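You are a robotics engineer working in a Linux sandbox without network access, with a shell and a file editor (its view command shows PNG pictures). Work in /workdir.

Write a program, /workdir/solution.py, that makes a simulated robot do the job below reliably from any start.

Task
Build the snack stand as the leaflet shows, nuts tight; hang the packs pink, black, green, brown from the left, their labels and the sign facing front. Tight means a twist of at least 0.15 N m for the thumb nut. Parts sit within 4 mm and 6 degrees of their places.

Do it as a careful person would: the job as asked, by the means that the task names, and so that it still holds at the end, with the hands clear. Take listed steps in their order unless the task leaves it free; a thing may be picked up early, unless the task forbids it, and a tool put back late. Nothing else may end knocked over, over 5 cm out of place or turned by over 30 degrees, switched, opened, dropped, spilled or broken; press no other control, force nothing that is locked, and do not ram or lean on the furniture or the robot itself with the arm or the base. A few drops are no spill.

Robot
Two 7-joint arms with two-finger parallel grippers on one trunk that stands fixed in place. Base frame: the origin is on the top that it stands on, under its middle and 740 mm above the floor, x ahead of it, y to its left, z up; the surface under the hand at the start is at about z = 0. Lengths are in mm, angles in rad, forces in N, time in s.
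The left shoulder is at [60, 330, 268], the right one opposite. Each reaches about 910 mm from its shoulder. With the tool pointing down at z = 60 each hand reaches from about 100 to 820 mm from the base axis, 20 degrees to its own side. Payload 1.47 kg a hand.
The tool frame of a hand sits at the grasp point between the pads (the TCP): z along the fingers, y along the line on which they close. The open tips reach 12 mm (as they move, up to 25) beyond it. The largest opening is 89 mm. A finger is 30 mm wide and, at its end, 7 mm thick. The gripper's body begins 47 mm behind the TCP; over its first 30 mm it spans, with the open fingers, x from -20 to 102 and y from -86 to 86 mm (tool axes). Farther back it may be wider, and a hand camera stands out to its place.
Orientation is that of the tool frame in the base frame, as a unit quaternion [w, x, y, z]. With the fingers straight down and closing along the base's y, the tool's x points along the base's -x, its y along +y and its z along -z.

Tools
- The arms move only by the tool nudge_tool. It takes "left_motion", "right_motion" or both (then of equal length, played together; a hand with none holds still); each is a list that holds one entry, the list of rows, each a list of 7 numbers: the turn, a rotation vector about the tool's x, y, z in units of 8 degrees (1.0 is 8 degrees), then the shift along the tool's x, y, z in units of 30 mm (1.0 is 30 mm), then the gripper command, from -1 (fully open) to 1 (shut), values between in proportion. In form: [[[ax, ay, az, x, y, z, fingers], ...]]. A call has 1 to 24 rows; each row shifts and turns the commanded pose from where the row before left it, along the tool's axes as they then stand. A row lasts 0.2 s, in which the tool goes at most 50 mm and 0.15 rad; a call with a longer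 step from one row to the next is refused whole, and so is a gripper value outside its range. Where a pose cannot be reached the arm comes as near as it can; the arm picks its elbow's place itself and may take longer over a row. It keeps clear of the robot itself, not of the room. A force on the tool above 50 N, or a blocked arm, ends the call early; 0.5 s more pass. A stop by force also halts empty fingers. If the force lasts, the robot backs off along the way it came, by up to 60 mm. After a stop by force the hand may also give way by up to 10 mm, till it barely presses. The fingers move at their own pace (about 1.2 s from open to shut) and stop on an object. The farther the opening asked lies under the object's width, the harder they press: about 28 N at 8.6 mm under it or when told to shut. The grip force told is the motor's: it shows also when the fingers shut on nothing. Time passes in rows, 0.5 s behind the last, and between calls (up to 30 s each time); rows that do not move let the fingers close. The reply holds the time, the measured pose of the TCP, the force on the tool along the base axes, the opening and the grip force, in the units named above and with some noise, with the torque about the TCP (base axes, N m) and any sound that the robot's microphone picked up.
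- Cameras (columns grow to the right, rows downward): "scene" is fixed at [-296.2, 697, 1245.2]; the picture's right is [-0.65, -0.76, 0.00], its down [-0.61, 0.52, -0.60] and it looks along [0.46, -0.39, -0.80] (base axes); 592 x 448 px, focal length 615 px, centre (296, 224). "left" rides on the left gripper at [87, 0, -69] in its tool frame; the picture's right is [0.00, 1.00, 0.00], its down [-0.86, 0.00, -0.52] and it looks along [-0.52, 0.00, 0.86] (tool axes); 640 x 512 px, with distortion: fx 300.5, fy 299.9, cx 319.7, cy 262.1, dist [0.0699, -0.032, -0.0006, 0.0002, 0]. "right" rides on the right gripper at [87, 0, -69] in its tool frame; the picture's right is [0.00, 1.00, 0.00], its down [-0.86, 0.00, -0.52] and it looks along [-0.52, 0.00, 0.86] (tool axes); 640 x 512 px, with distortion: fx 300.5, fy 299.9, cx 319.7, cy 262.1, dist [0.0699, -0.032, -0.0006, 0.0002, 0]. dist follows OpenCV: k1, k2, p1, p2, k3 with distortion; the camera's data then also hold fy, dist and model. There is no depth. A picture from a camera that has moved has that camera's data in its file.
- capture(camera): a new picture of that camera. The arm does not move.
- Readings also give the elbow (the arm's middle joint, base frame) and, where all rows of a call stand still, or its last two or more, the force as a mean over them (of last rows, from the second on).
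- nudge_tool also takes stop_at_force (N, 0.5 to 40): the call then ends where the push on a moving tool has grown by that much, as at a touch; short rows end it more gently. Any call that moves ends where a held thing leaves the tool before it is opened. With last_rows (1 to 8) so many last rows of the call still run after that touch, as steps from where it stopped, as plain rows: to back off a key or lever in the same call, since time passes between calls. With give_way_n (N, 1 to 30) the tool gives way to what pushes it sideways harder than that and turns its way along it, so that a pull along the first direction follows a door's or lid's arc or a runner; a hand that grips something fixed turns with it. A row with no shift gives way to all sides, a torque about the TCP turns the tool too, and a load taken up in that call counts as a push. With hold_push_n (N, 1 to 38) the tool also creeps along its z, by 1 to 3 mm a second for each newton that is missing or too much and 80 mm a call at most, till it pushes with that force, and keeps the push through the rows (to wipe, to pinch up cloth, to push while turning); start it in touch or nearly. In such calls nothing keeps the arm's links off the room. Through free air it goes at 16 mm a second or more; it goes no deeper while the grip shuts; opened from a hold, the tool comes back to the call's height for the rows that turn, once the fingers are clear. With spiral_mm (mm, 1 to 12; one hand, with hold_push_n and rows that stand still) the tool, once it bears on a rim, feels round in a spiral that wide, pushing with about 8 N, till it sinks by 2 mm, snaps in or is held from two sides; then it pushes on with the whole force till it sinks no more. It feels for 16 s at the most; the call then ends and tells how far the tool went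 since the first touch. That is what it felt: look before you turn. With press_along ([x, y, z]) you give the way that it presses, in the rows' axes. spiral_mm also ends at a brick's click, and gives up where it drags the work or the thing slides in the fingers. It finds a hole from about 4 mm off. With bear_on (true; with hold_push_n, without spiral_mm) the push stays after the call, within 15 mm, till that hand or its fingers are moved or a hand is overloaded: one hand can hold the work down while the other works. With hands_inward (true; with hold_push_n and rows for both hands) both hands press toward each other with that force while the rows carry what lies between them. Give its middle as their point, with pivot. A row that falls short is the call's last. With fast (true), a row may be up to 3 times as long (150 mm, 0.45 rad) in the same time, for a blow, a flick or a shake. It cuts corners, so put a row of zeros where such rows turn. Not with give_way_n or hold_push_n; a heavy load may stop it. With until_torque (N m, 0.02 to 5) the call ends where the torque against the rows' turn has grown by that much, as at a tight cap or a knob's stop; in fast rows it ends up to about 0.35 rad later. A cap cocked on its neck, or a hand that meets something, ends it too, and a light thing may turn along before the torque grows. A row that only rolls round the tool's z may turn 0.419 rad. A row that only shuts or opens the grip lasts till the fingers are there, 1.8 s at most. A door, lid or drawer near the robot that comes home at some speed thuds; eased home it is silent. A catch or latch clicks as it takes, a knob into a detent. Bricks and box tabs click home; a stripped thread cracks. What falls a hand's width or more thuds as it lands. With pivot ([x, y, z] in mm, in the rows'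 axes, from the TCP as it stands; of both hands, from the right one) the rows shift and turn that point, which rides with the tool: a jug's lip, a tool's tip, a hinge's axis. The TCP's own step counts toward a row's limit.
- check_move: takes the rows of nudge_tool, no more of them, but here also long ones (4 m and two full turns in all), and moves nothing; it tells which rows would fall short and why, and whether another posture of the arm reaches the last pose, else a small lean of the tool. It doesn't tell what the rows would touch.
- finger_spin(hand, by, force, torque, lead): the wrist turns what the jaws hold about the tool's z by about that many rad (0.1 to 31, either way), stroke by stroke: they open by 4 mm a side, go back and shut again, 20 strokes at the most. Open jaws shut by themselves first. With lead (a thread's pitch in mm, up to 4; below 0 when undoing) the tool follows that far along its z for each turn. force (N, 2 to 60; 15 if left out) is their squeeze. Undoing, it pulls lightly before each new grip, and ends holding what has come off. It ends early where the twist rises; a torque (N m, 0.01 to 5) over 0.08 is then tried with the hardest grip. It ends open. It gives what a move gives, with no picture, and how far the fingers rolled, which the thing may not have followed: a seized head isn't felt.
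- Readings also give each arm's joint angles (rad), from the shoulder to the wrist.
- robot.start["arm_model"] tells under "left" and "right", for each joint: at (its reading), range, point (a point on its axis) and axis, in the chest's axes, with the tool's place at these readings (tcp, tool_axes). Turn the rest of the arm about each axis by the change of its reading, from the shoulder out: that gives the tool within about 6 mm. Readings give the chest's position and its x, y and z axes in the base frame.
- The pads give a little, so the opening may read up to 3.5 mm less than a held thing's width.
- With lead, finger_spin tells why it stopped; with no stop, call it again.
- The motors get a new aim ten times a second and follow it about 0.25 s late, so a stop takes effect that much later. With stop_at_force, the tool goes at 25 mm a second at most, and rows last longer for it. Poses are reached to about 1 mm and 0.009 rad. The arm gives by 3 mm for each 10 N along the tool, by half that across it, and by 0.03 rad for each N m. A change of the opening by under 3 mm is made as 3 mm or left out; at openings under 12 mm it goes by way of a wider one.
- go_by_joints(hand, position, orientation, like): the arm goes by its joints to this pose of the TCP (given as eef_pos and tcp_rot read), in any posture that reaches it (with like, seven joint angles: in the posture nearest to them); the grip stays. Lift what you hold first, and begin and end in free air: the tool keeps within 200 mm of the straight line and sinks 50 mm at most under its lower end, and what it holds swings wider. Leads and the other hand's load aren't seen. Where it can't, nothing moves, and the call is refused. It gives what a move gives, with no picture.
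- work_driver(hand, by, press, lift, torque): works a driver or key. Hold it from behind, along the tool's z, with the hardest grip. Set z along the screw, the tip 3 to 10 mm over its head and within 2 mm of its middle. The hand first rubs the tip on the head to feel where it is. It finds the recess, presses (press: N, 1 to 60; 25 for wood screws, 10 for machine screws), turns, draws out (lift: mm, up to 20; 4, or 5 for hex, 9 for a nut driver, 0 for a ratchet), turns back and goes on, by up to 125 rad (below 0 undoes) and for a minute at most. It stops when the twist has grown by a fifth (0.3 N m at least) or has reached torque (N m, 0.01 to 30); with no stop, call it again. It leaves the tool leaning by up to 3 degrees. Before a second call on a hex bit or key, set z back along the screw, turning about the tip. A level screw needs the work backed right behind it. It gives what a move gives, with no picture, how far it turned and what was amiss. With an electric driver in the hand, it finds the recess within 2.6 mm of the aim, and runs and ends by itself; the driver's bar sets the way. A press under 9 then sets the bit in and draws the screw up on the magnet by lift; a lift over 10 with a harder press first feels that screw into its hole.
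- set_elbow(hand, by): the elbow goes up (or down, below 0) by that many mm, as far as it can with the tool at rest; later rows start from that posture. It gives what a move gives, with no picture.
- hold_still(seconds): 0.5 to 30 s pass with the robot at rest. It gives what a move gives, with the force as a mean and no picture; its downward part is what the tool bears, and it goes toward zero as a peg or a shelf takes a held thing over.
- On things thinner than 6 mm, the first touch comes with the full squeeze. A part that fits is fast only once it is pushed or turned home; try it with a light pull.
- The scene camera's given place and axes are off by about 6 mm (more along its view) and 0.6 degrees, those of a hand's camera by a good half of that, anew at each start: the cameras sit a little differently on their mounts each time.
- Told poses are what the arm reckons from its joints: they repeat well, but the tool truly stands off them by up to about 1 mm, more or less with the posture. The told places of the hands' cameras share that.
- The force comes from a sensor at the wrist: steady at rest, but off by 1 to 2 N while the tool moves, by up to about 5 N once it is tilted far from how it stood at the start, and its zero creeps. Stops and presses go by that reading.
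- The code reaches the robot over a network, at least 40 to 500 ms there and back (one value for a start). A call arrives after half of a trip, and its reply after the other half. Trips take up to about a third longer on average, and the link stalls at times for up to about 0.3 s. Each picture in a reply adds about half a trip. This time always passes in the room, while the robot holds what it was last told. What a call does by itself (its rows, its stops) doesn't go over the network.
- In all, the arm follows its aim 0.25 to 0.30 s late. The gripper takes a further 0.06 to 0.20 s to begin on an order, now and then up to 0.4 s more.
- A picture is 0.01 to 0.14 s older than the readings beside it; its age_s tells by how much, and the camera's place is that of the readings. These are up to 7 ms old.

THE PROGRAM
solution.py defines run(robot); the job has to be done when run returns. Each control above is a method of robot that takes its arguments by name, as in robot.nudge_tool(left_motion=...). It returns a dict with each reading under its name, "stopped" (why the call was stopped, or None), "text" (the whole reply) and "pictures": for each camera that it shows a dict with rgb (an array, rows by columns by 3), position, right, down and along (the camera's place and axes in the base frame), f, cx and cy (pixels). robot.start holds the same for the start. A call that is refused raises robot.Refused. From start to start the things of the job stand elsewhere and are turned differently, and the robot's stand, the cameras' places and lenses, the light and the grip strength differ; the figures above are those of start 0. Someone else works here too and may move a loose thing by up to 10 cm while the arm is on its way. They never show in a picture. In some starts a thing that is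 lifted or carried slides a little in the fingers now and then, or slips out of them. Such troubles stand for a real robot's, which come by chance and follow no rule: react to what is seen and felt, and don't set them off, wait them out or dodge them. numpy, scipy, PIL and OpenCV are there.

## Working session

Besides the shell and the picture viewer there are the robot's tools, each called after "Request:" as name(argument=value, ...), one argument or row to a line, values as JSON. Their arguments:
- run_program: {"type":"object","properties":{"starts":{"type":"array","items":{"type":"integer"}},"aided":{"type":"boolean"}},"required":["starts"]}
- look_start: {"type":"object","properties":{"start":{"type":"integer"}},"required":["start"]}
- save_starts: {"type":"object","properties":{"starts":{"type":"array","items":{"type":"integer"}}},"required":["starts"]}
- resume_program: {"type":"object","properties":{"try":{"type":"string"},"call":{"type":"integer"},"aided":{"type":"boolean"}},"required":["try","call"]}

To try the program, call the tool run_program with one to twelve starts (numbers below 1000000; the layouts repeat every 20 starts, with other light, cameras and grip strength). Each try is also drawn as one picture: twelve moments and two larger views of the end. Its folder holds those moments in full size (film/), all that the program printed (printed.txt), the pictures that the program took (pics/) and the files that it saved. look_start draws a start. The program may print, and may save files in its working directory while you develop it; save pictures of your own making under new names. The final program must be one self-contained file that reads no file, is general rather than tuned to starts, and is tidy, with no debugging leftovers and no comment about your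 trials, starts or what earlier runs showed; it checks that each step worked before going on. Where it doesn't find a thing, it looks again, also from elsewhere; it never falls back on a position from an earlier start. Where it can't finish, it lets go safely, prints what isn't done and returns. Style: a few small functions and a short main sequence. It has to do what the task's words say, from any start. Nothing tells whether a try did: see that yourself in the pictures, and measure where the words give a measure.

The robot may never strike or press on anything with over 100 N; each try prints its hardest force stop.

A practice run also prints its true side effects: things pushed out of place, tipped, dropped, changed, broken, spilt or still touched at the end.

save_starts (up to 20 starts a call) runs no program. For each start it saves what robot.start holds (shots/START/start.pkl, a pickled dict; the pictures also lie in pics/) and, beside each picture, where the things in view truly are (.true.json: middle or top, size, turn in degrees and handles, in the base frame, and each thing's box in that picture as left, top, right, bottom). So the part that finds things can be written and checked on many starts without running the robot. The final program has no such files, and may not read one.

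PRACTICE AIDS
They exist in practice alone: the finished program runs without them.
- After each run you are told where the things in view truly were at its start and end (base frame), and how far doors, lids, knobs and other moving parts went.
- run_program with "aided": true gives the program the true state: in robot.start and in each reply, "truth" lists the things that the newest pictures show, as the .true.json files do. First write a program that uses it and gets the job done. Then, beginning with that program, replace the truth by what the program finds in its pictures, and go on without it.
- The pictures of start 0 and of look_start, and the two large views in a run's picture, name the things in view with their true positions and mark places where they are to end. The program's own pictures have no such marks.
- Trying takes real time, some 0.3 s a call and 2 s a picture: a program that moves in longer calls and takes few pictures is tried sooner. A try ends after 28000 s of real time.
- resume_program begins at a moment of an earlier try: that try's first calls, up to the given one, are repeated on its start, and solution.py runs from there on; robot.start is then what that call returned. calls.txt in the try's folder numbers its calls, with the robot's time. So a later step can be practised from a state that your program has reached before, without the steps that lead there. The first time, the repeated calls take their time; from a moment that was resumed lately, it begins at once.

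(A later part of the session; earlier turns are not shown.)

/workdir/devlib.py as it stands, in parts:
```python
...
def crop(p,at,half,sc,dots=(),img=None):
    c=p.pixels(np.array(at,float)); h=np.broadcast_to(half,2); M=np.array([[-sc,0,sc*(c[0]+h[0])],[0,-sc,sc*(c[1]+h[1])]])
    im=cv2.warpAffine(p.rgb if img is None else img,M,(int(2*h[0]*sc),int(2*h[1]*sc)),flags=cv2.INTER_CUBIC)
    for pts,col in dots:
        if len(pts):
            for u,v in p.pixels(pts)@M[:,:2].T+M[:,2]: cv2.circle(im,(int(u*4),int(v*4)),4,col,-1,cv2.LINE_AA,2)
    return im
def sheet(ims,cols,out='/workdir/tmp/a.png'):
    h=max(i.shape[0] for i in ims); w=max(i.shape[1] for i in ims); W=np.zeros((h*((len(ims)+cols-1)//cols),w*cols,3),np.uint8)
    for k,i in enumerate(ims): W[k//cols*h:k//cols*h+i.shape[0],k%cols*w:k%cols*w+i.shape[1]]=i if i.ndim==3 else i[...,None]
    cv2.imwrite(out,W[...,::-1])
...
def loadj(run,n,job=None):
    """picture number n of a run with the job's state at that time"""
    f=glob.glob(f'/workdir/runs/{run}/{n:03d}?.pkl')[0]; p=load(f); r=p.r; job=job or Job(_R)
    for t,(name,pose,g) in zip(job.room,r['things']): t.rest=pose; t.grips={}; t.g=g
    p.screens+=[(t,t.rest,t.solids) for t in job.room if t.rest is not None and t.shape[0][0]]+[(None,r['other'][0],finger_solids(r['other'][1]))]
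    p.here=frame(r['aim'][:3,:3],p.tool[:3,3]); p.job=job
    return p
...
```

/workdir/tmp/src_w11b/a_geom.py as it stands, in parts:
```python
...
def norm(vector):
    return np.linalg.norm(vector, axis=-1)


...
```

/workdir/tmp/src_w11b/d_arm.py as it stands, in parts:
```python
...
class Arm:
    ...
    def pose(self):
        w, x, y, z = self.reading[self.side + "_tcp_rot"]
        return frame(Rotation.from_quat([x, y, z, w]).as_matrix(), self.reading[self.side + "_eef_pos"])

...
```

```bash
cd /workdir
rm -rf tmp/src_w12a; cp -r src tmp/src_w12a; cat build.py; cat exp.py; python build.py dev; python -c "import ast;ast.parse(open('solution.py').read())"; wc -l solution.py
```

```text
# build.py [dev]: solution.py from src (notes stripped); with dev: notes kept + logging wrappers
import glob,re,sys
dev=len(sys.argv)>1
s=''.join(open(f).read() for f in sorted(glob.glob('/workdir/src/[a-y]_*.py')))
if dev: s+='\n\n'+open('/workdir/src/zdev.py').read()+'\n'+open('/workdir/exp.py').read()
else: s=re.sub(r'^ *note\(.*\)\n','',s,flags=re.M); assert 'note(' not in s
open('/workdir/solution.py','w').write(s); compile(s,'solution.py','exec'); print(len(s.split('\n')),'lines',len(s),'chars')
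_run=run
def run(robot):
    try: _run(robot)
    except Exception as e:
        log(traceback.format_exc()); builtins.print('CRASH',repr(e)[:200])
1764 lines 90154 chars
1763 solution.py
```

Request:
run_program(
  starts=[220,224,227,230,232,233,237,239,241,245,249,254],
)

```text
start 220: the program ran to its end; ended at 1296 s after 537 calls; force stops 0; side effects: none; picture: runs/038_start220/film.png
truly, at the start (base frame, mm): stand base middle [226.0, -6.0, 18.0], turned -98.0 degrees; post middle [417.0, 370.0, 101.0], turned -93.0 degrees; post middle [414.0, 306.0, 101.0], turned -93.0 degrees; notched rail middle [393.0, -31.0, 29.0], turned -95.0 degrees; stand sign middle [450.0, -36.0, 50.0], turned -95.0 degrees; hook middle [255.0, 378.0, 27.0], turned -93.0 degrees; pink wafer hang pack middle [325.0, -324.0, 77.0], turned -85.0 degrees; hook middle [340.0, 254.0, 30.0], turned -175.0 degrees; spiral biscuit hang pack middle [201.0, -335.0, 77.0], turned -85.0 degrees; hook middle [324.0, 371.0, 20.0], turned -159.0 degrees; green wafer hang pack middle [387.0, -319.0, 77.0], turned -85.0 degrees; hook middle [379.0, 285.0, 20.0], turned 2.0 degrees; chocolate wafer hang pack middle [264.0, -329.0, 77.0], turned -85.0 degrees; thumb nut middle [157.0, 397.0, 6.0], turned 179.0 degrees; thumb nut middle [230.0, 251.0, 6.0], turned -19.0 degrees; pouch tray middle [294.0, -327.0, 9.0], turned -85.0 degrees
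truly, at the end (base frame, mm): stand base middle [226.0, -6.0, 18.0], turned -98.0 degrees; post middle [275.0, 178.0, 103.0], turned 155.0 degrees; post middle [220.0, -198.0, 103.0], turned 177.0 degrees; notched rail middle [254.0, -12.0, 193.0], turned -98.0 degrees; stand sign middle [270.0, -15.0, 231.0], turned -98.0 degrees; hook middle [245.0, 120.0, 195.0], turned -98.0 degrees; pink wafer hang pack middle [242.0, 121.0, 123.0], turned -98.0 degrees; hook middle [207.0, -135.0, 195.0], turned -98.0 degrees; spiral biscuit hang pack middle [230.0, 35.0, 123.0], turned -98.0 degrees; hook middle [232.0, 35.0, 195.0], turned -98.0 degrees; green wafer hang pack middle [217.0, -49.0, 123.0], turned -98.0 degrees; hook middle [220.0, -49.0, 195.0], turned -98.0 degrees; chocolate wafer hang pack middle [205.0, -135.0, 123.0], turned -98.0 degrees; thumb nut middle [220.0, -198.0, 192.0], turned 120.0 degrees; thumb nut middle [275.0, 178.0, 192.0], turned 88.0 degrees

start 224: the program ran to its end; ended at 1396 s after 605 calls; force stops 0; side effects: none; picture: runs/038_start224/film.png
truly, at the start (base frame, mm): stand base middle [281.0, -69.0, 18.0], turned -97.0 degrees; post middle [475.0, 305.0, 101.0], turned -93.0 degrees; post middle [471.0, 242.0, 101.0], turned -93.0 degrees; notched rail middle [427.0, -83.0, 29.0], turned -90.0 degrees; stand sign middle [485.0, -83.0, 50.0], turned -90.0 degrees; hook middle [394.0, 334.0, 24.0], turned -38.0 degrees; pink wafer hang pack middle [376.0, -386.0, 77.0], turned -89.0 degrees; hook middle [355.0, 175.0, 9.0], turned 11.0 degrees; spiral biscuit hang pack middle [252.0, -387.0, 77.0], turned -89.0 degrees; hook middle [257.0, 275.0, 20.0], turned -93.0 degrees; green wafer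 hang pack middle [438.0, -386.0, 77.0], turned -89.0 degrees; hook middle [384.0, 247.0, 26.0], turned -93.0 degrees; chocolate wafer hang pack middle [314.0, -387.0, 77.0], turned -89.0 degrees; thumb nut middle [239.0, 318.0, 10.0], turned 54.0 degrees; thumb nut middle [248.0, 222.0, 10.0], turned 161.0 degrees; pouch tray middle [345.0, -387.0, 9.0], turned -89.0 degrees
truly, at the end (base frame, mm): stand base middle [282.0, -69.0, 18.0], turned -97.0 degrees; post middle [325.0, 117.0, 103.0], turned -173.0 degrees; post middle [282.0, -260.0, 103.0], turned 180.0 degrees; notched rail middle [310.0, -72.0, 193.0], turned -97.0 degrees; stand sign middle [326.0, -74.0, 231.0], turned -97.0 degrees; hook middle [266.0, -197.0, 195.0], turned -97.0 degrees; pink wafer hang pack middle [295.0, 60.0, 123.0], turned -97.0 degrees; hook middle [276.0, -112.0, 195.0], turned -97.0 degrees; spiral biscuit hang pack middle [284.0, -26.0, 123.0], turned -97.0 degrees; hook middle [297.0, 60.0, 195.0], turned -97.0 degrees; green wafer hang pack middle [274.0, -111.0, 123.0], turned -96.0 degrees; hook middle [286.0, -26.0, 195.0], turned -97.0 degrees; chocolate wafer hang pack middle [263.0, -197.0, 123.0], turned -98.0 degrees; thumb nut middle [281.0, -260.0, 192.0], turned 82.0 degrees; thumb nut middle [325.0, 117.0, 192.0], turned 53.0 degrees
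green pack: it slipped from the right hand

start 227: the program ran to its end; ended at 1360 s after 583 calls; force stops 0; side effects: none; picture: runs/038_start227/film.png
truly, at the start (base frame, mm): stand base middle [242.0, -12.0, 18.0], turned -94.0 degrees; post middle [412.0, 357.0, 101.0], turned -90.0 degrees; post middle [412.0, 293.0, 101.0], turned -90.0 degrees; notched rail middle [374.0, -22.0, 29.0], turned -89.0 degrees; stand sign middle [432.0, -21.0, 50.0], turned -89.0 degrees; hook middle [250.0, 357.0, 27.0], turned -90.0 degrees; pink wafer hang pack middle [334.0, -351.0, 77.0], turned -94.0 degrees; hook middle [312.0, 264.0, 20.0], turned -65.0 degrees; spiral biscuit hang pack middle [210.0, -341.0, 77.0], turned -94.0 degrees; hook middle [325.0, 357.0, 26.0], turned -90.0 degrees; green wafer hang pack middle [396.0, -356.0, 77.0], turned -94.0 degrees; hook middle [432.0, 245.0, 16.0], turned -58.0 degrees; chocolate wafer hang pack middle [272.0, -346.0, 77.0], turned -94.0 degrees; thumb nut middle [182.0, 389.0, 10.0], turned -13.0 degrees; pouch tray middle [303.0, -348.0, 9.0], turned -94.0 degrees; rail rest middle [396.0, -21.0, 13.0], turned -89.0 degrees
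truly, at the end (base frame, mm): stand base middle [242.0, -12.0, 18.0], turned -94.0 degrees; post middle [276.0, 176.0, 103.0], turned -172.0 degrees; post middle [252.0, -203.0, 103.0], turned 174.0 degrees; notched rail middle [271.0, -15.0, 193.0], turned -94.0 degrees; stand sign middle [287.0, -16.0, 231.0], turned -94.0 degrees; hook middle [245.0, 29.0, 195.0], turned -94.0 degrees; pink wafer hang pack middle [248.0, 116.0, 123.0], turned -94.0 degrees; hook middle [234.0, -142.0, 195.0], turned -94.0 degrees; spiral biscuit hang pack middle [243.0, 30.0, 123.0], turned -94.0 degrees; hook middle [251.0, 115.0, 195.0], turned -94.0 degrees; green wafer hang pack middle [237.0, -55.0, 123.0], turned -93.0 degrees; hook middle [239.0, -56.0, 195.0], turned -94.0 degrees; chocolate wafer hang pack middle [233.0, -141.0, 123.0], turned -94.0 degrees; thumb nut middle [252.0, -203.0, 192.0], turned 33.0 degrees; thumb nut middle [276.0, 176.0, 192.0], turned -105.0 degrees
hook: stopped (left hand): the held thing left the tool; the commanded pose is now the measured one
hook: it slipped from the left hand
pink pack: it slipped from the right hand

start 230: the program ran to its end; ended at 1198 s after 500 calls; force stops 0; side effects: none; picture: runs/038_start230/film.png
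truly, at the start (base frame, mm): stand base middle [223.0, 11.0, 18.0], turned -94.0 degrees; post middle [413.0, 355.0, 101.0], turned -89.0 degrees; post middle [414.0, 291.0, 101.0], turned -89.0 degrees; notched rail middle [366.0, 0.0, 29.0], turned -90.0 degrees; stand sign middle [423.0, 0.0, 50.0], turned -90.0 degrees; hook middle [250.0, 351.0, 27.0], turned -89.0 degrees; pink wafer hang pack middle [307.0, -367.0, 77.0], turned -101.0 degrees; hook middle [251.0, 287.0, 27.0], turned -89.0 degrees; spiral biscuit hang pack middle [186.0, -343.0, 77.0], turned -101.0 degrees; hook middle [325.0, 353.0, 26.0], turned -89.0 degrees; green wafer hang pack middle [368.0, -379.0, 77.0], turned -101.0 degrees; hook middle [326.0, 289.0, 26.0], turned -89.0 degrees; chocolate wafer hang pack middle [247.0, -355.0, 77.0], turned -101.0 degrees; thumb nut middle [170.0, 328.0, 10.0], turned -162.0 degrees; thumb nut middle [187.0, 285.0, 10.0], turned -89.0 degrees; rail rest middle [388.0, 0.0, 13.0], turned -90.0 degrees
truly, at the end (base frame, mm): stand base middle [223.0, 11.0, 18.0], turned -94.0 degrees; post middle [259.0, 199.0, 103.0], turned -178.0 degrees; post middle [231.0, -180.0, 103.0], turned 170.0 degrees; notched rail middle [250.0, 9.0, 193.0], turned -94.0 degrees; stand sign middle [266.0, 7.0, 231.0], turned -94.0 degrees; hook middle [224.0, 54.0, 195.0], turned -94.0 degrees; pink wafer hang pack middle [228.0, 140.0, 123.0], turned -94.0 degrees; hook middle [231.0, 140.0, 195.0], turned -94.0 degrees; spiral biscuit hang pack middle [222.0, 54.0, 123.0], turned -95.0 degrees; hook middle [212.0, -118.0, 195.0], turned -94.0 degrees; green wafer hang pack middle [216.0, -31.0, 123.0], turned -93.0 degrees; hook middle [218.0, -32.0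, 195.0], turned -94.0 degrees; chocolate wafer hang pack middle [211.0, -117.0, 123.0], turned -94.0 degrees; thumb nut middle [259.0, 199.0, 192.0], turned -135.0 degrees; thumb nut middle [231.0, -180.0, 192.0], turned -129.0 degrees

start 232: the program ran to its end; ended at 1386 s after 522 calls; force stops 0; side effects: none; picture: runs/038_start232/film.png
truly, at the start (base frame, mm): stand base middle [305.0, -8.0, 18.0], turned -90.0 degrees; post middle [479.0, 346.0, 101.0], turned -92.0 degrees; post middle [476.0, 282.0, 101.0], turned -92.0 degrees; notched rail middle [433.0, -6.0, 29.0], turned -92.0 degrees; stand sign middle [491.0, -8.0, 50.0], turned -92.0 degrees; hook middle [316.0, 352.0, 27.0], turned -92.0 degrees; pink wafer hang pack middle [351.0, -328.0, 77.0], turned -95.0 degrees; hook middle [314.0, 288.0, 27.0], turned -92.0 degrees; spiral biscuit hang pack middle [227.0, -317.0, 77.0], turned -95.0 degrees; hook middle [391.0, 349.0, 26.0], turned -92.0 degrees; green wafer hang pack middle [413.0, -334.0, 77.0], turned -95.0 degrees; hook middle [389.0, 285.0, 26.0], turned -92.0 degrees; chocolate wafer hang pack middle [290.0, -322.0, 77.0], turned -95.0 degrees; thumb nut middle [251.0, 354.0, 10.0], turned -92.0 degrees; thumb nut middle [249.0, 290.0, 10.0], turned -92.0 degrees; leaflet middle [634.0, 233.0, 133.0], turned -91.0 degrees
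truly, at the end (base frame, mm): stand base middle [305.0, -8.0, 18.0], turned -90.0 degrees; post middle [326.0, 182.0, 103.0], turned 178.0 degrees; post middle [328.0, -198.0, 103.0], turned 180.0 degrees; notched rail middle [333.0, -9.0, 193.0], turned -90.0 degrees; stand sign middle [350.0, -8.0, 231.0], turned -90.0 degrees; hook middle [304.0, 34.0, 195.0], turned -90.0 degrees; pink wafer hang pack middle [303.0, 121.0, 123.0], turned -90.0 degrees; hook middle [304.0, 120.0, 195.0], turned -90.0 degrees; spiral biscuit hang pack middle [302.0, 34.0, 123.0], turned -90.0 degrees; hook middle [304.0, -137.0, 195.0], turned -90.0 degrees; green wafer hang pack middle [303.0, -51.0, 123.0], turned -90.0 degrees; hook middle [304.0, -52.0, 195.0], turned -90.0 degrees; chocolate wafer hang pack middle [303.0, -137.0, 123.0], turned -90.0 degrees; thumb nut middle [326.0, 182.0, 192.0], turned 3.0 degrees; thumb nut middle [328.0, -198.0, 192.0], turned -29.0 degrees

start 233: the program ran to its end; ended at 1475 s after 606 calls; force stops 0; side effects: none; picture: runs/038_start233/film.png
truly, at the start (base frame, mm): stand base middle [239.0, 5.0, 18.0], turned -93.0 degrees; post middle [413.0, 357.0, 101.0], turned -90.0 degrees; post middle [413.0, 293.0, 101.0], turned -90.0 degrees; notched rail middle [388.0, -13.0, 29.0], turned -90.0 degrees; stand sign middle [445.0, -13.0, 50.0], turned -90.0 degrees; hook middle [250.0, 357.0, 27.0], turned -90.0 degrees; pink wafer hang pack middle [337.0, -339.0, 77.0], turned -91.0 degrees; hook middle [346.0, 239.0, 9.0], turned -17.0 degrees; spiral biscuit hang pack middle [213.0, -337.0, 77.0], turned -91.0 degrees; hook middle [346.0, 390.0, 20.0], turned -120.0 degrees; green wafer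 hang pack middle [399.0, -340.0, 77.0], turned -91.0 degrees; hook middle [325.0, 293.0, 26.0], turned -90.0 degrees; chocolate wafer hang pack middle [276.0, -338.0, 77.0], turned -91.0 degrees; thumb nut middle [159.0, 365.0, 9.0], turned -31.0 degrees; thumb nut middle [188.0, 273.0, 10.0], turned 56.0 degrees; pouch tray middle [306.0, -338.0, 9.0], turned -91.0 degrees
truly, at the end (base frame, mm): stand base middle [240.0, 5.0, 18.0], turned -93.0 degrees; post middle [273.0, 193.0, 103.0], turned -178.0 degrees; post middle [249.0, -186.0, 103.0], turned 177.0 degrees; notched rail middle [267.0, 3.0, 193.0], turned -94.0 degrees; stand sign middle [283.0, 1.0, 231.0], turned -94.0 degrees; hook middle [230.0, -123.0, 195.0], turned -94.0 degrees; pink wafer hang pack middle [244.0, 135.0, 123.0], turned -94.0 degrees; hook middle [241.0, 48.0, 195.0], turned -94.0 degrees; spiral biscuit hang pack middle [237.0, 48.0, 123.0], turned -94.0 degrees; hook middle [235.0, -38.0, 195.0], turned -94.0 degrees; green wafer hang pack middle [232.0, -38.0, 123.0], turned -93.0 degrees; hook middle [247.0, 134.0, 195.0], turned -94.0 degrees; chocolate wafer hang pack middle [227.0, -122.0, 123.0], turned -94.0 degrees; thumb nut middle [249.0, -186.0, 192.0], turned 66.0 degrees; thumb nut middle [272.0, 193.0, 192.0], turned -125.0 degrees
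thumb nut: stopped (left hand): the held thing left the tool; the commanded pose is now the measured one
thumb nut: it slipped from the left hand

start 237: the program ran to its end; ended at 1342 s after 522 calls; force stops 0; side effects: none; picture: runs/038_start237/film.png
truly, at the start (base frame, mm): stand base middle [274.0, -76.0, 18.0], turned -93.0 degrees; post middle [465.0, 300.0, 101.0], turned -91.0 degrees; post middle [464.0, 236.0, 101.0], turned -91.0 degrees; notched rail middle [401.0, -92.0, 29.0], turned 86.0 degrees; stand sign middle [488.0, -58.0, 50.0], turned -91.0 degrees; hook middle [407.0, 215.0, 23.0], turned 178.0 degrees; pink wafer hang pack middle [364.0, -394.0, 77.0], turned -97.0 degrees; hook middle [301.0, 239.0, 27.0], turned -91.0 degrees; hook middle [377.0, 302.0, 26.0], turned -91.0 degrees; green wafer hang pack middle [426.0, -402.0, 77.0], turned -97.0 degrees; hook middle [484.0, 341.0, 16.0], turned 86.0 degrees; chocolate wafer hang pack middle [303.0, -387.0, 77.0], turned -97.0 degrees; thumb nut middle [209.0, 293.0, 8.0], turned 19.0 degrees; thumb nut middle [237.0, 240.0, 10.0], turned -91.0 degrees; rail rest middle [452.0, -57.0, 13.0], turned -91.0 degrees; pouch tray middle [333.0, -391.0, 9.0], turned -97.0 degrees
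truly, at the end (base frame, mm): stand base middle [274.0, -76.0, 18.0], turned -93.0 degrees; post middle [307.0, 112.0, 103.0], turned -169.0 degrees; post middle [284.0, -266.0, 103.0], turned 176.0 degrees; notched rail middle [302.0, -78.0, 193.0], turned -94.0 degrees; stand sign middle [318.0, -79.0, 231.0], turned -94.0 degrees; hook middle [265.0, -205.0, 195.0], turned -94.0 degrees; pink wafer hang pack middle [279.0, 53.0, 123.0], turned -94.0 degrees; hook middle [282.0, 52.0, 195.0], turned -94.0 degrees; spiral biscuit hang pack middle [273.0, -32.0, 123.0], turned -93.0 degrees; hook middle [270.0, -118.0, 195.0], turned -94.0 degrees; green wafer hang pack middle [268.0, -117.0, 123.0], turned -94.0 degrees; hook middle [276.0, -33.0, 195.0], turned -94.0 degrees; chocolate wafer hang pack middle [264.0, -205.0, 123.0], turned -94.0 degrees; thumb nut middle [284.0, -266.0, 192.0], turned 20.0 degrees; thumb nut middle [307.0, 112.0, 192.0], turned -71.0 degrees

start 239: the program ran to its end; ended at 1162 s after 516 calls; force stops 0; side effects: none; picture: runs/038_start239/film.png
truly, at the start (base frame, mm): stand base middle [271.0, 58.0, 18.0], turned -91.0 degrees; post middle [465.0, 389.0, 101.0], turned -90.0 degrees; post middle [465.0, 325.0, 101.0], turned -90.0 degrees; notched rail middle [432.0, 44.0, 29.0], turned -90.0 degrees; stand sign middle [489.0, 44.0, 50.0], turned -90.0 degrees; hook middle [291.0, 391.0, 20.0], turned -49.0 degrees; pink wafer hang pack middle [359.0, -289.0, 77.0], turned -82.0 degrees; hook middle [303.0, 324.0, 27.0], turned -90.0 degrees; spiral biscuit hang pack middle [236.0, -305.0, 77.0], turned -82.0 degrees; hook middle [410.0, 415.0, 20.0], turned -115.0 degrees; green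 wafer hang pack middle [420.0, -281.0, 77.0], turned -82.0 degrees; hook middle [378.0, 324.0, 26.0], turned -90.0 degrees; chocolate wafer hang pack middle [298.0, -297.0, 77.0], turned -82.0 degrees; thumb nut middle [223.0, 419.0, 10.0], turned 134.0 degrees; thumb nut middle [238.0, 324.0, 10.0], turned -90.0 degrees; rail rest middle [453.0, 44.0, 13.0], turned -90.0 degrees
truly, at the end (base frame, mm): stand base middle [272.0, 58.0, 18.0], turned -91.0 degrees; post middle [297.0, 248.0, 103.0], turned 174.0 degrees; post middle [290.0, -131.0, 103.0], turned 176.0 degrees; notched rail middle [300.0, 58.0, 193.0], turned -91.0 degrees; stand sign middle [316.0, 58.0, 231.0], turned -91.0 degrees; hook middle [270.0, 16.0, 195.0], turned -91.0 degrees; pink wafer hang pack middle [271.0, 188.0, 123.0], turned -91.0 degrees; hook middle [274.0, 188.0, 195.0], turned -91.0 degrees; spiral biscuit hang pack middle [269.0, 102.0, 123.0], turned -91.0 degrees; hook middle [272.0, 102.0, 195.0], turned -91.0 degrees; green wafer hang pack middle [267.0, 15.0, 123.0], turned -91.0 degrees; hook middle [268.0, -71.0, 195.0], turned -91.0 degrees; chocolate wafer hang pack middle [266.0, -71.0, 123.0], turned -91.0 degrees; thumb nut middle [290.0, -131.0, 192.0], turned 7.0 degrees; thumb nut middle [297.0, 248.0, 192.0], turned -113.0 degrees

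start 241: the program ran to its end; ended at 1298 s after 524 calls; force stops 0; side effects: none; picture: runs/038_start241/film.png
truly, at the start (base frame, mm): stand base middle [234.0, -68.0, 18.0], turned -88.0 degrees; post middle [419.0, 322.0, 101.0], turned -86.0 degrees; post middle [423.0, 258.0, 101.0], turned -86.0 degrees; notched rail middle [356.0, -54.0, 29.0], turned 92.0 degrees; stand sign middle [431.0, -30.0, 50.0], turned -86.0 degrees; hook middle [256.0, 312.0, 27.0], turned -86.0 degrees; pink wafer hang pack middle [306.0, -396.0, 77.0], turned -100.0 degrees; hook middle [260.0, 248.0, 27.0], turned -86.0 degrees; hook middle [366.0, 368.0, 30.0], turned 12.0 degrees; green wafer hang pack middle [367.0, -407.0, 77.0], turned -100.0 degrees; hook middle [394.0, 174.0, 16.0], turned 9.0 degrees; chocolate wafer hang pack middle [245.0, -386.0, 77.0], turned -100.0 degrees; thumb nut middle [192.0, 308.0, 10.0], turned -86.0 degrees; thumb nut middle [196.0, 244.0, 10.0], turned -86.0 degrees; rail rest middle [395.0, -33.0, 13.0], turned -86.0 degrees; pouch tray middle [276.0, -391.0, 9.0], turned -100.0 degrees
truly, at the end (base frame, mm): stand base middle [234.0, -68.0, 18.0], turned -88.0 degrees; post middle [250.0, 122.0, 103.0], turned -177.0 degrees; post middle [261.0, -257.0, 103.0], turned 178.0 degrees; notched rail middle [261.0, -68.0, 193.0], turned -89.0 degrees; stand sign middle [278.0, -68.0, 231.0], turned -89.0 degrees; hook middle [232.0, -26.0, 195.0], turned -89.0 degrees; pink wafer hang pack middle [227.0, 61.0, 123.0], turned -89.0 degrees; hook middle [230.0, 60.0, 195.0], turned -89.0 degrees; spiral biscuit hang pack middle [228.0, -26.0, 123.0], turned -88.0 degrees; hook middle [234.0, -111.0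, 195.0], turned -89.0 degrees; green wafer hang pack middle [231.0, -111.0, 123.0], turned -88.0 degrees; hook middle [235.0, -198.0, 195.0], turned -89.0 degrees; chocolate wafer hang pack middle [233.0, -198.0, 123.0], turned -89.0 degrees; thumb nut middle [250.0, 122.0, 192.0], turned -83.0 degrees; thumb nut middle [260.0, -257.0, 192.0], turned -110.0 degrees

start 245: the program ran to its end; ended at 1668 s after 586 calls; force stops 0; side effects: none; picture: runs/038_start245/film.png
truly, at the start (base frame, mm): stand base middle [228.0, 23.0, 18.0], turned -88.0 degrees; post middle [412.0, 357.0, 101.0], turned -90.0 degrees; post middle [412.0, 293.0, 101.0], turned -90.0 degrees; notched rail middle [362.0, -35.0, 29.0], turned -85.0 degrees; stand sign middle [419.0, -30.0, 50.0], turned -85.0 degrees; hook middle [256.0, 380.0, 9.0], turned 112.0 degrees; pink wafer hang pack middle [335.0, -338.0, 77.0], turned -85.0 degrees; hook middle [250.0, 293.0, 27.0], turned -90.0 degrees; spiral biscuit hang pack middle [211.0, -348.0, 77.0], turned -85.0 degrees; hook middle [325.0, 408.0, 30.0], turned -39.0 degrees; green wafer hang pack middle [397.0, -332.0, 77.0], turned -85.0 degrees; hook middle [325.0, 293.0, 26.0], turned -90.0 degrees; chocolate wafer hang pack middle [274.0, -343.0, 77.0], turned -85.0 degrees; thumb nut middle [185.0, 357.0, 10.0], turned -90.0 degrees; thumb nut middle [185.0, 293.0, 10.0], turned -90.0 degrees; rail rest middle [383.0, -33.0, 13.0], turned -85.0 degrees
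truly, at the end (base frame, mm): stand base middle [228.0, 23.0, 18.0], turned -88.0 degrees; post middle [244.0, 213.0, 103.0], turned -90.0 degrees; post middle [255.0, -167.0, 103.0], turned -83.0 degrees; notched rail middle [256.0, 23.0, 193.0], turned -88.0 degrees; stand sign middle [419.0, -30.0, 50.0], turned -85.0 degrees; hook middle [256.0, 380.0, 9.0], turned 112.0 degrees; pink wafer hang pack middle [335.0, -338.0, 77.0], turned -85.0 degrees; hook middle [250.0, 293.0, 27.0], turned -90.0 degrees; spiral biscuit hang pack middle [211.0, -348.0, 77.0], turned -85.0 degrees; hook middle [325.0, 408.0, 30.0], turned -39.0 degrees; green wafer hang pack middle [397.0, -332.0, 77.0], turned -85.0 degrees; hook middle [325.0, 293.0, 27.0], turned -90.0 degrees; chocolate wafer hang pack middle [274.0, -343.0, 77.0], turned -85.0 degrees; thumb nut middle [244.0, 213.0, 198.0], turned 110.0 degrees; thumb nut middle [255.0, -168.0, 192.0], turned -113.0 degrees
thumb nut: stopped (left hand): the held thing left the tool; the commanded pose is now the measured one
thumb nut: it slipped from the left hand
thumb nut: the thumb nut doesn't sit as it should
thumb nut: a thumb nut is not to be found
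thumb nut: a thumb nut is not to be found
thumb nut: a thumb nut is not to be found
Stopped: the thumb nut could not be fitted. Not done: set_nut (thumb nut), tighten (thumb nut), tighten (thumb nut), set_hook (hook), set_hook (hook), set_hook (hook), set_hook (hook), set_pack (pink pack), set_pack (black pack), set_pack (green pack), set_pack (brown pack), set_sign (sign)

start 249: the program ran to its end; ended at 1416 s after 586 calls; force stops 0; side effects: none; picture: runs/038_start249/film.png
truly, at the start (base frame, mm): stand base middle [244.0, -26.0, 18.0], turned -91.0 degrees; post middle [442.0, 338.0, 101.0], turned -96.0 degrees; post middle [435.0, 274.0, 101.0], turned -96.0 degrees; notched rail middle [372.0, -6.0, 29.0], turned -88.0 degrees; stand sign middle [429.0, -5.0, 50.0], turned -88.0 degrees; hook middle [281.0, 358.0, 20.0], turned 28.0 degrees; pink wafer hang pack middle [330.0, -363.0, 77.0], turned -99.0 degrees; hook middle [273.0, 291.0, 27.0], turned -96.0 degrees; spiral biscuit hang pack middle [207.0, -344.0, 77.0], turned -99.0 degrees; hook middle [402.0, 316.0, 13.0], turned -109.0 degrees; green wafer hang pack middle [391.0, -373.0, 77.0], turned -99.0 degrees; hook middle [348.0, 283.0, 26.0], turned -98.0 degrees; chocolate wafer hang pack middle [269.0, -354.0, 77.0], turned -99.0 degrees; thumb nut middle [190.0, 392.0, 8.0], turned 120.0 degrees; thumb nut middle [226.0, 253.0, 8.0], turned 44.0 degrees; rail rest middle [393.0, -6.0, 13.0], turned -88.0 degrees
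truly, at the end (base frame, mm): stand base middle [244.0, -26.0, 18.0], turned -91.0 degrees; post middle [269.0, 163.0, 103.0], turned -173.0 degrees; post middle [263.0, -216.0, 103.0], turned -174.0 degrees; notched rail middle [271.0, -27.0, 193.0], turned -91.0 degrees; stand sign middle [288.0, -28.0, 231.0], turned -91.0 degrees; hook middle [242.0, -70.0, 195.0], turned -91.0 degrees; pink wafer hang pack middle [242.0, 102.0, 123.0], turned -90.0 degrees; hook middle [245.0, 102.0, 195.0], turned -91.0 degrees; spiral biscuit hang pack middle [240.0, 16.0, 123.0], turned -91.0 degrees; hook middle [240.0, -156.0, 195.0], turned -91.0 degrees; green wafer hang pack middle [240.0, -70.0, 123.0], turned -91.0 degrees; hook middle [244.0, 16.0, 195.0], turned -91.0 degrees; chocolate wafer hang pack middle [239.0, -156.0, 123.0], turned -91.0 degrees; thumb nut middle [268.0, 163.0, 192.0], turned -64.0 degrees; thumb nut middle [262.0, -216.0, 192.0], turned 162.0 degrees
hook: there is no room to grasp a hook

start 254: the program ran to its end; ended at 1453 s after 550 calls; force stops 0; side effects: none; picture: runs/038_start254/film.png
truly, at the start (base frame, mm): stand base middle [249.0, -86.0, 18.0], turned 93.0 degrees; post middle [412.0, 307.0, 101.0], turned -90.0 degrees; post middle [412.0, 243.0, 101.0], turned -90.0 degrees; notched rail middle [374.0, -31.0, 29.0], turned -92.0 degrees; stand sign middle [431.0, -33.0, 50.0], turned -92.0 degrees; hook middle [240.0, 336.0, 20.0], turned 128.0 degrees; pink wafer hang pack middle [308.0, -419.0, 77.0], turned -104.0 degrees; hook middle [268.0, 202.0, 16.0], turned -91.0 degrees; spiral biscuit hang pack middle [188.0, -388.0, 77.0], turned -104.0 degrees; hook middle [312.0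, 367.0, 9.0], turned -165.0 degrees; green wafer hang pack middle [369.0, -434.0, 77.0], turned -104.0 degrees; hook middle [325.0, 243.0, 26.0], turned -90.0 degrees; chocolate wafer hang pack middle [249.0, -404.0, 77.0], turned -104.0 degrees; thumb nut middle [185.0, 307.0, 10.0], turned -90.0 degrees; thumb nut middle [185.0, 243.0, 10.0], turned -90.0 degrees; rail rest middle [396.0, -32.0, 13.0], turned -92.0 degrees
truly, at the end (base frame, mm): stand base middle [249.0, -86.0, 18.0], turned 93.0 degrees; post middle [238.0, -276.0, 103.0], turned -179.0 degrees; post middle [216.0, 102.0, 103.0], turned 152.0 degrees; notched rail middle [222.0, -87.0, 193.0], turned 93.0 degrees; stand sign middle [205.0, -89.0, 231.0], turned 93.0 degrees; hook middle [248.0, -43.0, 195.0], turned 93.0 degrees; pink wafer hang pack middle [258.0, -214.0, 123.0], turned 93.0 degrees; hook middle [252.0, -129.0, 195.0], turned 93.0 degrees; spiral biscuit hang pack middle [255.0, -129.0, 123.0], turned 93.0 degrees; hook middle [243.0, 43.0, 195.0], turned 93.0 degrees; green wafer hang pack middle [249.0, -43.0, 123.0], turned 93.0 degrees; hook middle [257.0, -214.0, 195.0], turned 93.0 degrees; chocolate wafer hang pack middle [244.0, 44.0, 123.0], turned 93.0 degrees; thumb nut middle [239.0, -276.0, 192.0], turned -66.0 degrees; thumb nut middle [217.0, 102.0, 192.0], turned -133.0 degrees
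```

```bash
cd /workdir; awk '/-- step 3/{f=1} f' runs/038_start245/log.txt | cut -c1-210 | grep -v go_by | head -120
```

```text
-- step 3 set_nut
  #98 picture 098l
  #101 picture 101l
  #103 picture 103l
    * round up thumb nut [185. 357.  10.] [185.  356.8   4.2] y-18.5 z[0.009 0.01 ] 0.9
    * round up thumb nut [185. 293.  10.] [185.  292.9   4.1] y-11.3 z[-0.     0.006] 0.9
    * round up hook [348. 293.  27.] [349.6 291.1  11.9] y-92.7 z[-0.098  0.13 ] 0.5
    * round up hook [271. 294.  26.] [270.1 293.6  11. ] y2.1 z[ 0.056 -0.002] 0.5
    * round up hook [253. 404.  10.] [238.2 402.3  10.7] y97.9 z[0.988 0.139] 0.5
    * round up hook [325. 410.   8.] [315.  397.6   7.3] y65.8 z[0.628 0.778] 0.5
  #104 l nudge1 t233.4 p[185.2 214.3 204.5] y90.2 z[-0.002  0.405] w36.0/0 F[-0.5  0.5  0.1] M[-0.08 -0.06 -0.04]    
    * plan seat 0 25.6 [187.2 360.6  34. ] y61.5 z[-0.202 -0.366] [244.7 209.1 221.2] y-98.6 z[0.058 0.402]
  #105 l nudge1 t234.9 p[185.2 214.3 204.5] y90.2 z[-0.002  0.405] w36.0/0 F[-0.4  0.7 -0.1] M[-0.09 -0.05 -0.03]    
  #109 picture 109l
    * thumb nut check [185.1 357.5   4.2] y-18.7 z[0.006 0.006] 0.86 [-0.101  0.759 -0.005  0.263 -0.069 -0.195]
  #110 l nudge8 t243.9 p[187.2 361.   59.3] y-118.6 z[-0.2   -0.367] w36.0/0 F[-0.2  0.  -0.7] M[-0.03 -0.01  0.03]  {'stop_at_force': 6}  
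  #111 l nudge9 t246.4 p[187.3 361.3  34.6] y-118.6 z[-0.2   -0.367] w36.0/0 F[-0.1 -0.1 -0.5] M[-0.01 -0.01  0.02]  {'stop_at_force': 6}  
  #112 l nudge1 t248.0 p[187.5 361.5  34.3] y-118.5 z[-0.201 -0.365] w26.0/28 F[-0.2 -0.7 -0.8] M[0.06 0.   0.01]    
  #113 l nudge7 t250.1 p[187.9 362.2  57.8] y-118.4 z[-0.2   -0.367] w26.0/28 F[-0.3 -0.1 -0.6] M[-0.01 -0.04  0.03]    
  #114 l nudge2 t251.3 p[187.9 361.9 115.4] y-118.6 z[-0.2   -0.367] w26.0/28 F[ 0.1 -0.1 -1.1] M[-0.05  0.04  0.  ]    
  #116 picture 116l
    * thumb nut in hand [249.5 238.7 235.9] y-178.5 z[0.004 0.003] 0.71 [-0.861 -0.02   0.949 -0.087  0.182  0.034]
    * rail check [249.1  23.  177.2] y1.2 z[0.009 0.001] 0.6 [-1.007 -0.088 -0.292 -0.027  0.419 -0.314]
  #117 l nudge2 t256.0 p[244.  208.1 266.3] y81.5 z[0.061 0.403] w26.0/28 F[-0.1  0.6  0.2] M[-0.09 -0.01 -0.01]    
  #118 l nudge24 t261.7 p[244.1 208.2 221.4] y81.5 z[0.059 0.402] w26.0/28 F[-0.5  0.5  0.8] M[-0.07 -0.02 -0.02]  {'stop_at_force': 3.5} stopped in row 24 (left hand): the force on the tool changed by as much 
    * enter 0.07
  #119 l nudge1 t262.8 p[244.1 208.2 221.3] y81.5 z[0.059 0.402] w36.0/0 F[-0.4  0.2  0.3] M[-0.04 -0.05 -0.02]    
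  #120 l nudge5 t264.6 p[243.5 208.9 281.2] y81.5 z[0.059 0.402] w36.0/0 F[-0.2  0.6  0.4] M[-0.1  -0.03 -0.03]    
  #121 picture 121l
    * thumb nut check [244.4 213.4 191.1] y-178.5 z[-0.001  0.002] 0.73 [ 0.141 -0.261  0.106  0.09   0.037  0.   ]
== s4 after call 121 t264.6 cpu76
-- step 4 set_nut
  #123 picture 123l
  #125 picture 125l
  #127 picture 127l
    * round up thumb nut [185. 293.  10.] [185.1 293.    4.2] y0.1 z[-0.005 -0.009] 0.89
    * round up hook [348. 293.  27.] [349.6 291.1  11.9] y-92.7 z[-0.098  0.13 ] 0.5
    * round up hook [271. 294.  26.] [270.1 293.6  11. ] y2.1 z[ 0.056 -0.002] 0.5
    * round up hook [253. 404.  10.] [238.2 402.3  10.7] y97.9 z[0.988 0.139] 0.5
    * round up hook [325. 410.   8.] [315.  397.6   7.3] y65.8 z[0.628 0.778] 0.5
  #128 l nudge1 t276.8 p[185.  214.1 203.7] y90.1 z[-0.005  0.403] w36.0/0 F[-0.4  0.6  0.2] M[-0.09 -0.05 -0.02]    
    * plan seat 0 25.6 [188.  295.4  34. ] y40.2 z[-0.307 -0.253] [ 251.5 -170.4  221.2] y-119.0 z[0.188 0.355]
  #129 l nudge1 t278.3 p[185.  214.1 203.7] y90.1 z[-0.005  0.403] w36.0/0 F[0.1 0.3 0.3] M[-0.05  0.02  0.01]    
  #133 picture 133l
    * thumb nut check [185.2 293.6   4.2] y0.4 z[-0.005 -0.01 ] 0.87 [ 0.11   0.595 -0.017  0.012 -0.015  0.394]
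  #134 l nudge8 t287.4 p[188.4 295.7  58.9] y-139.5 z[-0.304 -0.256] w36.0/0 F[ 0.2 -0.2 -0.6] M[0.01 0.04 0.  ]  {'stop_at_force': 6}  
  #135 l nudge9 t289.9 p[188.8 295.7  34.3] y-139.5 z[-0.304 -0.256] w36.0/0 F[ 0.  0. -1.] M[-0.03  0.03  0.02]  {'stop_at_force': 6}  
  #136 l nudge1 t291.4 p[188.8 295.7  34.3] y-139.5 z[-0.304 -0.256] w25.7/28 F[ 0.2 -0.4 -0.9] M[ 0.02  0.06 -0.01]    
  #137 l nudge6 t293.4 p[188.4 295.7  59.5] y-139.5 z[-0.303 -0.254] w25.7/28 F[ 0.1 -0.2 -0.8] M[ 0.    0.04 -0.01]    
  #138 l nudge2 t294.5 p[188.4 296.2 116.2] y-139.5 z[-0.304 -0.256] w25.7/28 F[ 0.  -0.2 -1. ] M[0.   0.01 0.  ]    
PRINT thumb nut: stopped (left hand): the held thing left the tool; the commanded pose is now the measured one
  #140 l nudge12 t300.2 p[365.9 310.5 373.3] y169.8 z[-0.052  0.283] w0.0/22 F[-0.1  0.3 -0.1] M[-0.04 -0.01 -0.01]  {'stop_at_force': 12}  
PRINT thumb nut: it slipped from the left hand
  #141 l nudge1 t301.6 p[365.9 310.5 373.2] y169.8 z[-0.054  0.285] w13.9/0 F[-0.1  0.4  0. ] M[-0.05 -0.01 -0.01]    
  #142 l nudge13 t304.9 p[365.8 309.7 432.6] y169.8 z[-0.052  0.285] w13.9/0 F[-0.3  0.1  0. ] M[-0.02 -0.04 -0.02]  {'stop_at_force': 10}  
  #144 l nudge1 t309.2 p[160.  330.1 600.4] y-119.9 z[ 0.001 -0.002] w88.7/0 F[-0.1  0.2 -0.2] M[-0.04 -0.02  0.  ]    
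  #146 picture 146l
  #148 picture 148l
  #150 picture 150l
  #152 r nudge1 t326.3 p[ 160.1 -329.9  599.8] y120.0 z[-0.001 -0.002] w88.7/0 F[ 0.2 -0.8  0.1] M[0.13 0.03 0.  ]    
  #158 picture 158r
  #160 picture 160r
  #162 picture 162r
    * base spot 2 [227.7  22.7  -0. ] y1.7 z[-0.  0.] 0.85
    * parts board spot 2 [411.5 324.8  -0. ] y-0.1 z[-0.  0.] 0.76
    * sign spot 7 [420.3 -30.5   5. ] y4.5 z[-0.026 -0.002] 0.72
    * leaflet spot 8 [460.6 431.2   7.8] y-2.5 z[ 0.504 -0.017] 0.92
    * round up thumb nut [288. 401.   8.] [288.4 399.6   2.5] y-90.1 z[-0.018  0.173] 0.83
    * round up hook [348. 293.  27.] [348.7 291.7  11.5] y-92.4 z[-0.064  0.099] 0.79
    * round up hook [271. 294.  27.] [269.4 294.1  11.3] y0.9 z[ 0.083 -0.029] 0.78
    * round up hook [253. 404.  10.] [238.2 402.   11.5] y98.3 z[0.984 0.15 ] 0.74
    * round up hook [325. 409.   7.] [314.9 397.4   6.8] y48.2 z[0.633 0.774] 0.65
  #165 picture 165r
  #167 picture 167r
    * pink pack spot 7 [ 335.5 -338.1  136.3] y4.8 z[-0.001 -0.002] 0.86
    * black pack spot 7 [ 212.  -348.4  135.6] y4.8 z[-0.016  0.   ] 0.87
    * green pack spot 7 [ 397.  -333.1  136.2] y4.9 z[0.008 0.006] 0.86
    * brown pack spot 28 [ 273.  -344.   135.6] y4.8 z[-0.001  0.001] 0.83
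  #170 picture 170l
  #172 picture 172l
  #174 picture 174l
    * round up thumb nut [288. 400.   8.] [287.6 399.    2.4] y-84.5 z[0.008 0.167] 0.8
    * round up hook [252. 402.  11.] [237.1 399.5  12.3] y98.2 z[0.982 0.149] 0.67
    * round up hook [324. 407.   8.] [314.8 395.2   7.4] y32.5 z[0.619 0.785] 0.61
    * round up hook [348. 293.  27.] [348.7 291.7  11.5] y-92.4 z[-0.064  0.099] 0.5
    * round up hook [271. 294.  27.] [269.4 294.1  11.3] y0.9 z[ 0.083 -0.029] 0.5
  #175 l nudge1 t411.7 p[287.4 400.6 161.6] y-0.1 z[0.156 0.002] w36.0/0 F[0.  0.2 0.3] M[-0.03  0.01  0.  ]    
    * plan seat 0 25.6 [287.8 404.   31.4] y-164.9 z[-0.008 -0.167] [ 253.4 -166.9  220.7] y-98.8 z[-0.009 -0.001]
  #176 l nudge1 t412.8 p[287.4 400.6 161.6] y-0.1 z[0.156 0.002] w36.0/0 F[-0.2  0.3  0.3] M[-0.03 -0.03 -0.01]    
  #178 picture 178l
    * thumb nut check [287.  398.8   2.4] y-84.0 z[0.008 0.168] 0.78 [ 0.207 -0.662 -0.054  0.015 -0.054  0.503]
  #179 l nudge9 t417.4 p[287.1 403.5  55.9] y15.6 z[-0.009 -0.17 ] w36.0/0 F[-0.3  0.2 -0.2] M[-0.03 -0.06  0.01]  {'stop_at_force': 6}  
  #180 l nudge9 t420.0 p[287.1 403.3  31.4] y15.6 z[-0.009 -0.17 ] w36.0/0 F[ 0.1 -0.2 -0.3] M[0.04 0.01 0.  ]  {'stop_at_force': 6}  
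  #181 l nudge1 t421.3 p[287.  403.3  31.4] y15.6 z[-0.009 -0.17 ] w25.1/28 F[0.2 0.  0. ] M[-0.01  0.02  0.  ]    
  #182 l nudge6 t423.2 p[287.  403.4  55.6] y15.6 z[-0.009 -0.17 ] w25.1/28 F[ 0.2  0.3 -0.2] M[-0.03  0.03  0.  ]    
  #183 l nudge2 t424.4 p[286.6 402.8 114.4] y15.5 z[-0.011 -0.17 ] w25.1/28 F[ 0.2  0.2 -0.8] M[-0.03  0.01 -0.01]    
  #186 picture 186l
    * thumb nut in hand [ 256.8 -142.   235.9] y-18.8 z[ 0.002 -0.005] 0.77 [-0.609  0.014  0.836  0.355 -0.396 -0.002]
    * rail check [250.6  22.6 177.4] y1.3 z[0.001 0.001] 0.78 [ 1.503 -0.455  0.223 -0.016 -0.491  0.132]
  #187 l nudge2 t431.9 p[ 255.5 -168.5  266.2] y81.4 z[-0.006 -0.005] w25.1/28 F[-0.1  0.  -0.3] M[ 0.01 -0.03  0.01]    
  #188 l nudge24 t437.4 p[ 255.4 -168.2  219.7] y81.4 z[-0.006 -0.005] w25.1/28 F[-0.1  0.1 -0.3] M[-0.01 -0.03  0.  ]  {'stop_at_force': 3.5}  
    * enter -2.13
  #189 l nudge1 t438.7 p[ 255.4 -168.1  219.7] y81.4 z[-0.006 -0.005] w35.6/0 F[-0.1  0.   0. ] M[ 0.   -0.04  0.  ]    
  #190 l nudge5 t440.5 p[ 254.7 -167.9  279.4] y81.4 z[-0.006 -0.005] w35.6/0 F[-0.1  0.3 -0.4] M[-0.04 -0.02  0.  ]    
  #191 picture 191l
    * thumb nut check [ 255.  -167.8  185.2] y-18.8 z[ 0.006 -0.004] 0.71 [-0.177 -0.504 -6.389  0.094  0.407  0.   ]
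  #193 picture 193l
  #197 picture 197l
    * thumb nut check [ 255.2 -167.8  185.3] y-18.8 z[ 0.006 -0.006] 0.6 [-0.016 -0.421 -6.357  0.232  0.416 -0.   ]
  #203 picture 203l
  #205 picture 205l
    * thumb nut check [ 255.  -167.5  185.9] y-18.8 z[-0.002 -0.007] 0.65 [-0.296 -0.19  -5.775  0.442  0.029 -0.   ]
PRINT thumb nut: the thumb nut doesn't sit as it should
  #206 l nudge12 t469.5 p[300.1 -90.  436.6] y-120.0 z[-0.241 -0.416] w35.6/0 F[-0.2 -0.2 -0.8] M[-0.02 -0.01  0.01]  {'stop_at_force': 10}  
  #208 l nudge1 t473.4 p[160. 330. 600.] y-119.8 z[0.002 0.001] w88.7/0 F[ 0.  -0.3 -0.3] M[ 0.06 -0.01  0.01]    
  #210 picture 210l
  #212 picture 212l
  #214 picture 214l
  #216 r nudge1 t490.0 p[ 160.3 -329.9  599.8] y119.7 z[-0.001  0.003] w88.7/0 F[ 0.2 -0.7 -0.2] M[ 0.11  0.03 -0.01]    
  #222 picture 222r
```

```bash
cd /workdir; cat > tmp/c10.py <<'EOF'
from devlib import *
ims=[]
for n,at in ((109,(185,357,10)),(133,(185,293,10)),(178,(287,399,8)),(174,(287,399,8)),(121,(244,213,198)),(191,(255,-168,192)),(197,(255,-168,192)),(186,(256.8,-142,241))):
    p=loadj('038_start245',n); d=norm(p.pose[:3,3]-at); h=28*300/d
    ims.append(crop(p,at,h,160/h,img=(255*(p.rgb/255.)**0.6).astype(np.uint8)))
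sheet(ims,4)
EOF
./py tmp/c10.py; grep -n "thumb nut check\|enter\|twist" runs/038_start233/log.txt | sed -n 1,30p | cut -c1-170
```

```text
68:    * enter -2.29
97:    * enter -1.31
145:    * enter -2.2
150:    * enter -2.71
183:    * thumb nut check [188.6 273.6   4.1] y-0.2 z[-0.001 -0.01 ] 0.84 [ 0.554  0.389 -0.01   0.055 -0.11  -0.212]
254:    * thumb nut check [215.5 316.7   4.1] y26.7 z[-0.002  0.008] 0.87 [ 0.468 -0.372 -0.005 -0.026 -0.027  0.141]
266:    * enter 0.84
270:    * thumb nut check [272.5 193.2 190.9] y-43.3 z[0.004 0.001] 0.86 [ 0.348  0.446 -0.227 -0.209  0.148  0.   ]
287:    * thumb nut check [160.5 365.2   2.9] y-89.9 z[-0.222  0.001] 0.84 [-0.475  0.279 -0.072 -0.166 -0.066  0.098]
300:    * enter 7.66
304:    * enter 7.26
308:    * enter 0.46
312:    * thumb nut check [ 250.3 -186.7  191.4] y116.5 z[-0.002 -0.007] 0.62 [-0.482 -0.43   0.363 -0.258 -0.309  0.   ]
318:    * thumb nut check [272.6 193.7 190.9] y-43.3 z[0.004 0.001] 0.85 [-0.256  0.425 -0.018  0.    -0.001 -0.   ]
351:    * twist 0.3
354:    * thumb nut check [272.2 193.6 185.3] y-0.0 z[ 0.    -0.001] 0.75 [-0.403 -0.098  0.497  0.045  0.011 -0.   ]
361:    * thumb nut check [ 251.1 -186.   191.4] y116.5 z[-0.002 -0.007] 0.8 [ 0.325 -1.048 -0.009  0.002 -0.001  0.001]
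435:    * twist 0.33
438:    * thumb nut check [ 250.1 -185.7  185.1] y-0.0 z[-0.001  0.   ] 0.68 [-0.977  0.304  0.153 -0.009 -0.048 -0.   ]
472:    * enter -1.7
478:    * enter -0.2
549:    * enter -1.02
555:    * enter 0.3
597:    * enter -2.34
603:    * enter -0.0
651:    * enter -1.41
657:    * enter -0.0
832:    * enter -1.8
837:    * enter -2.74
```

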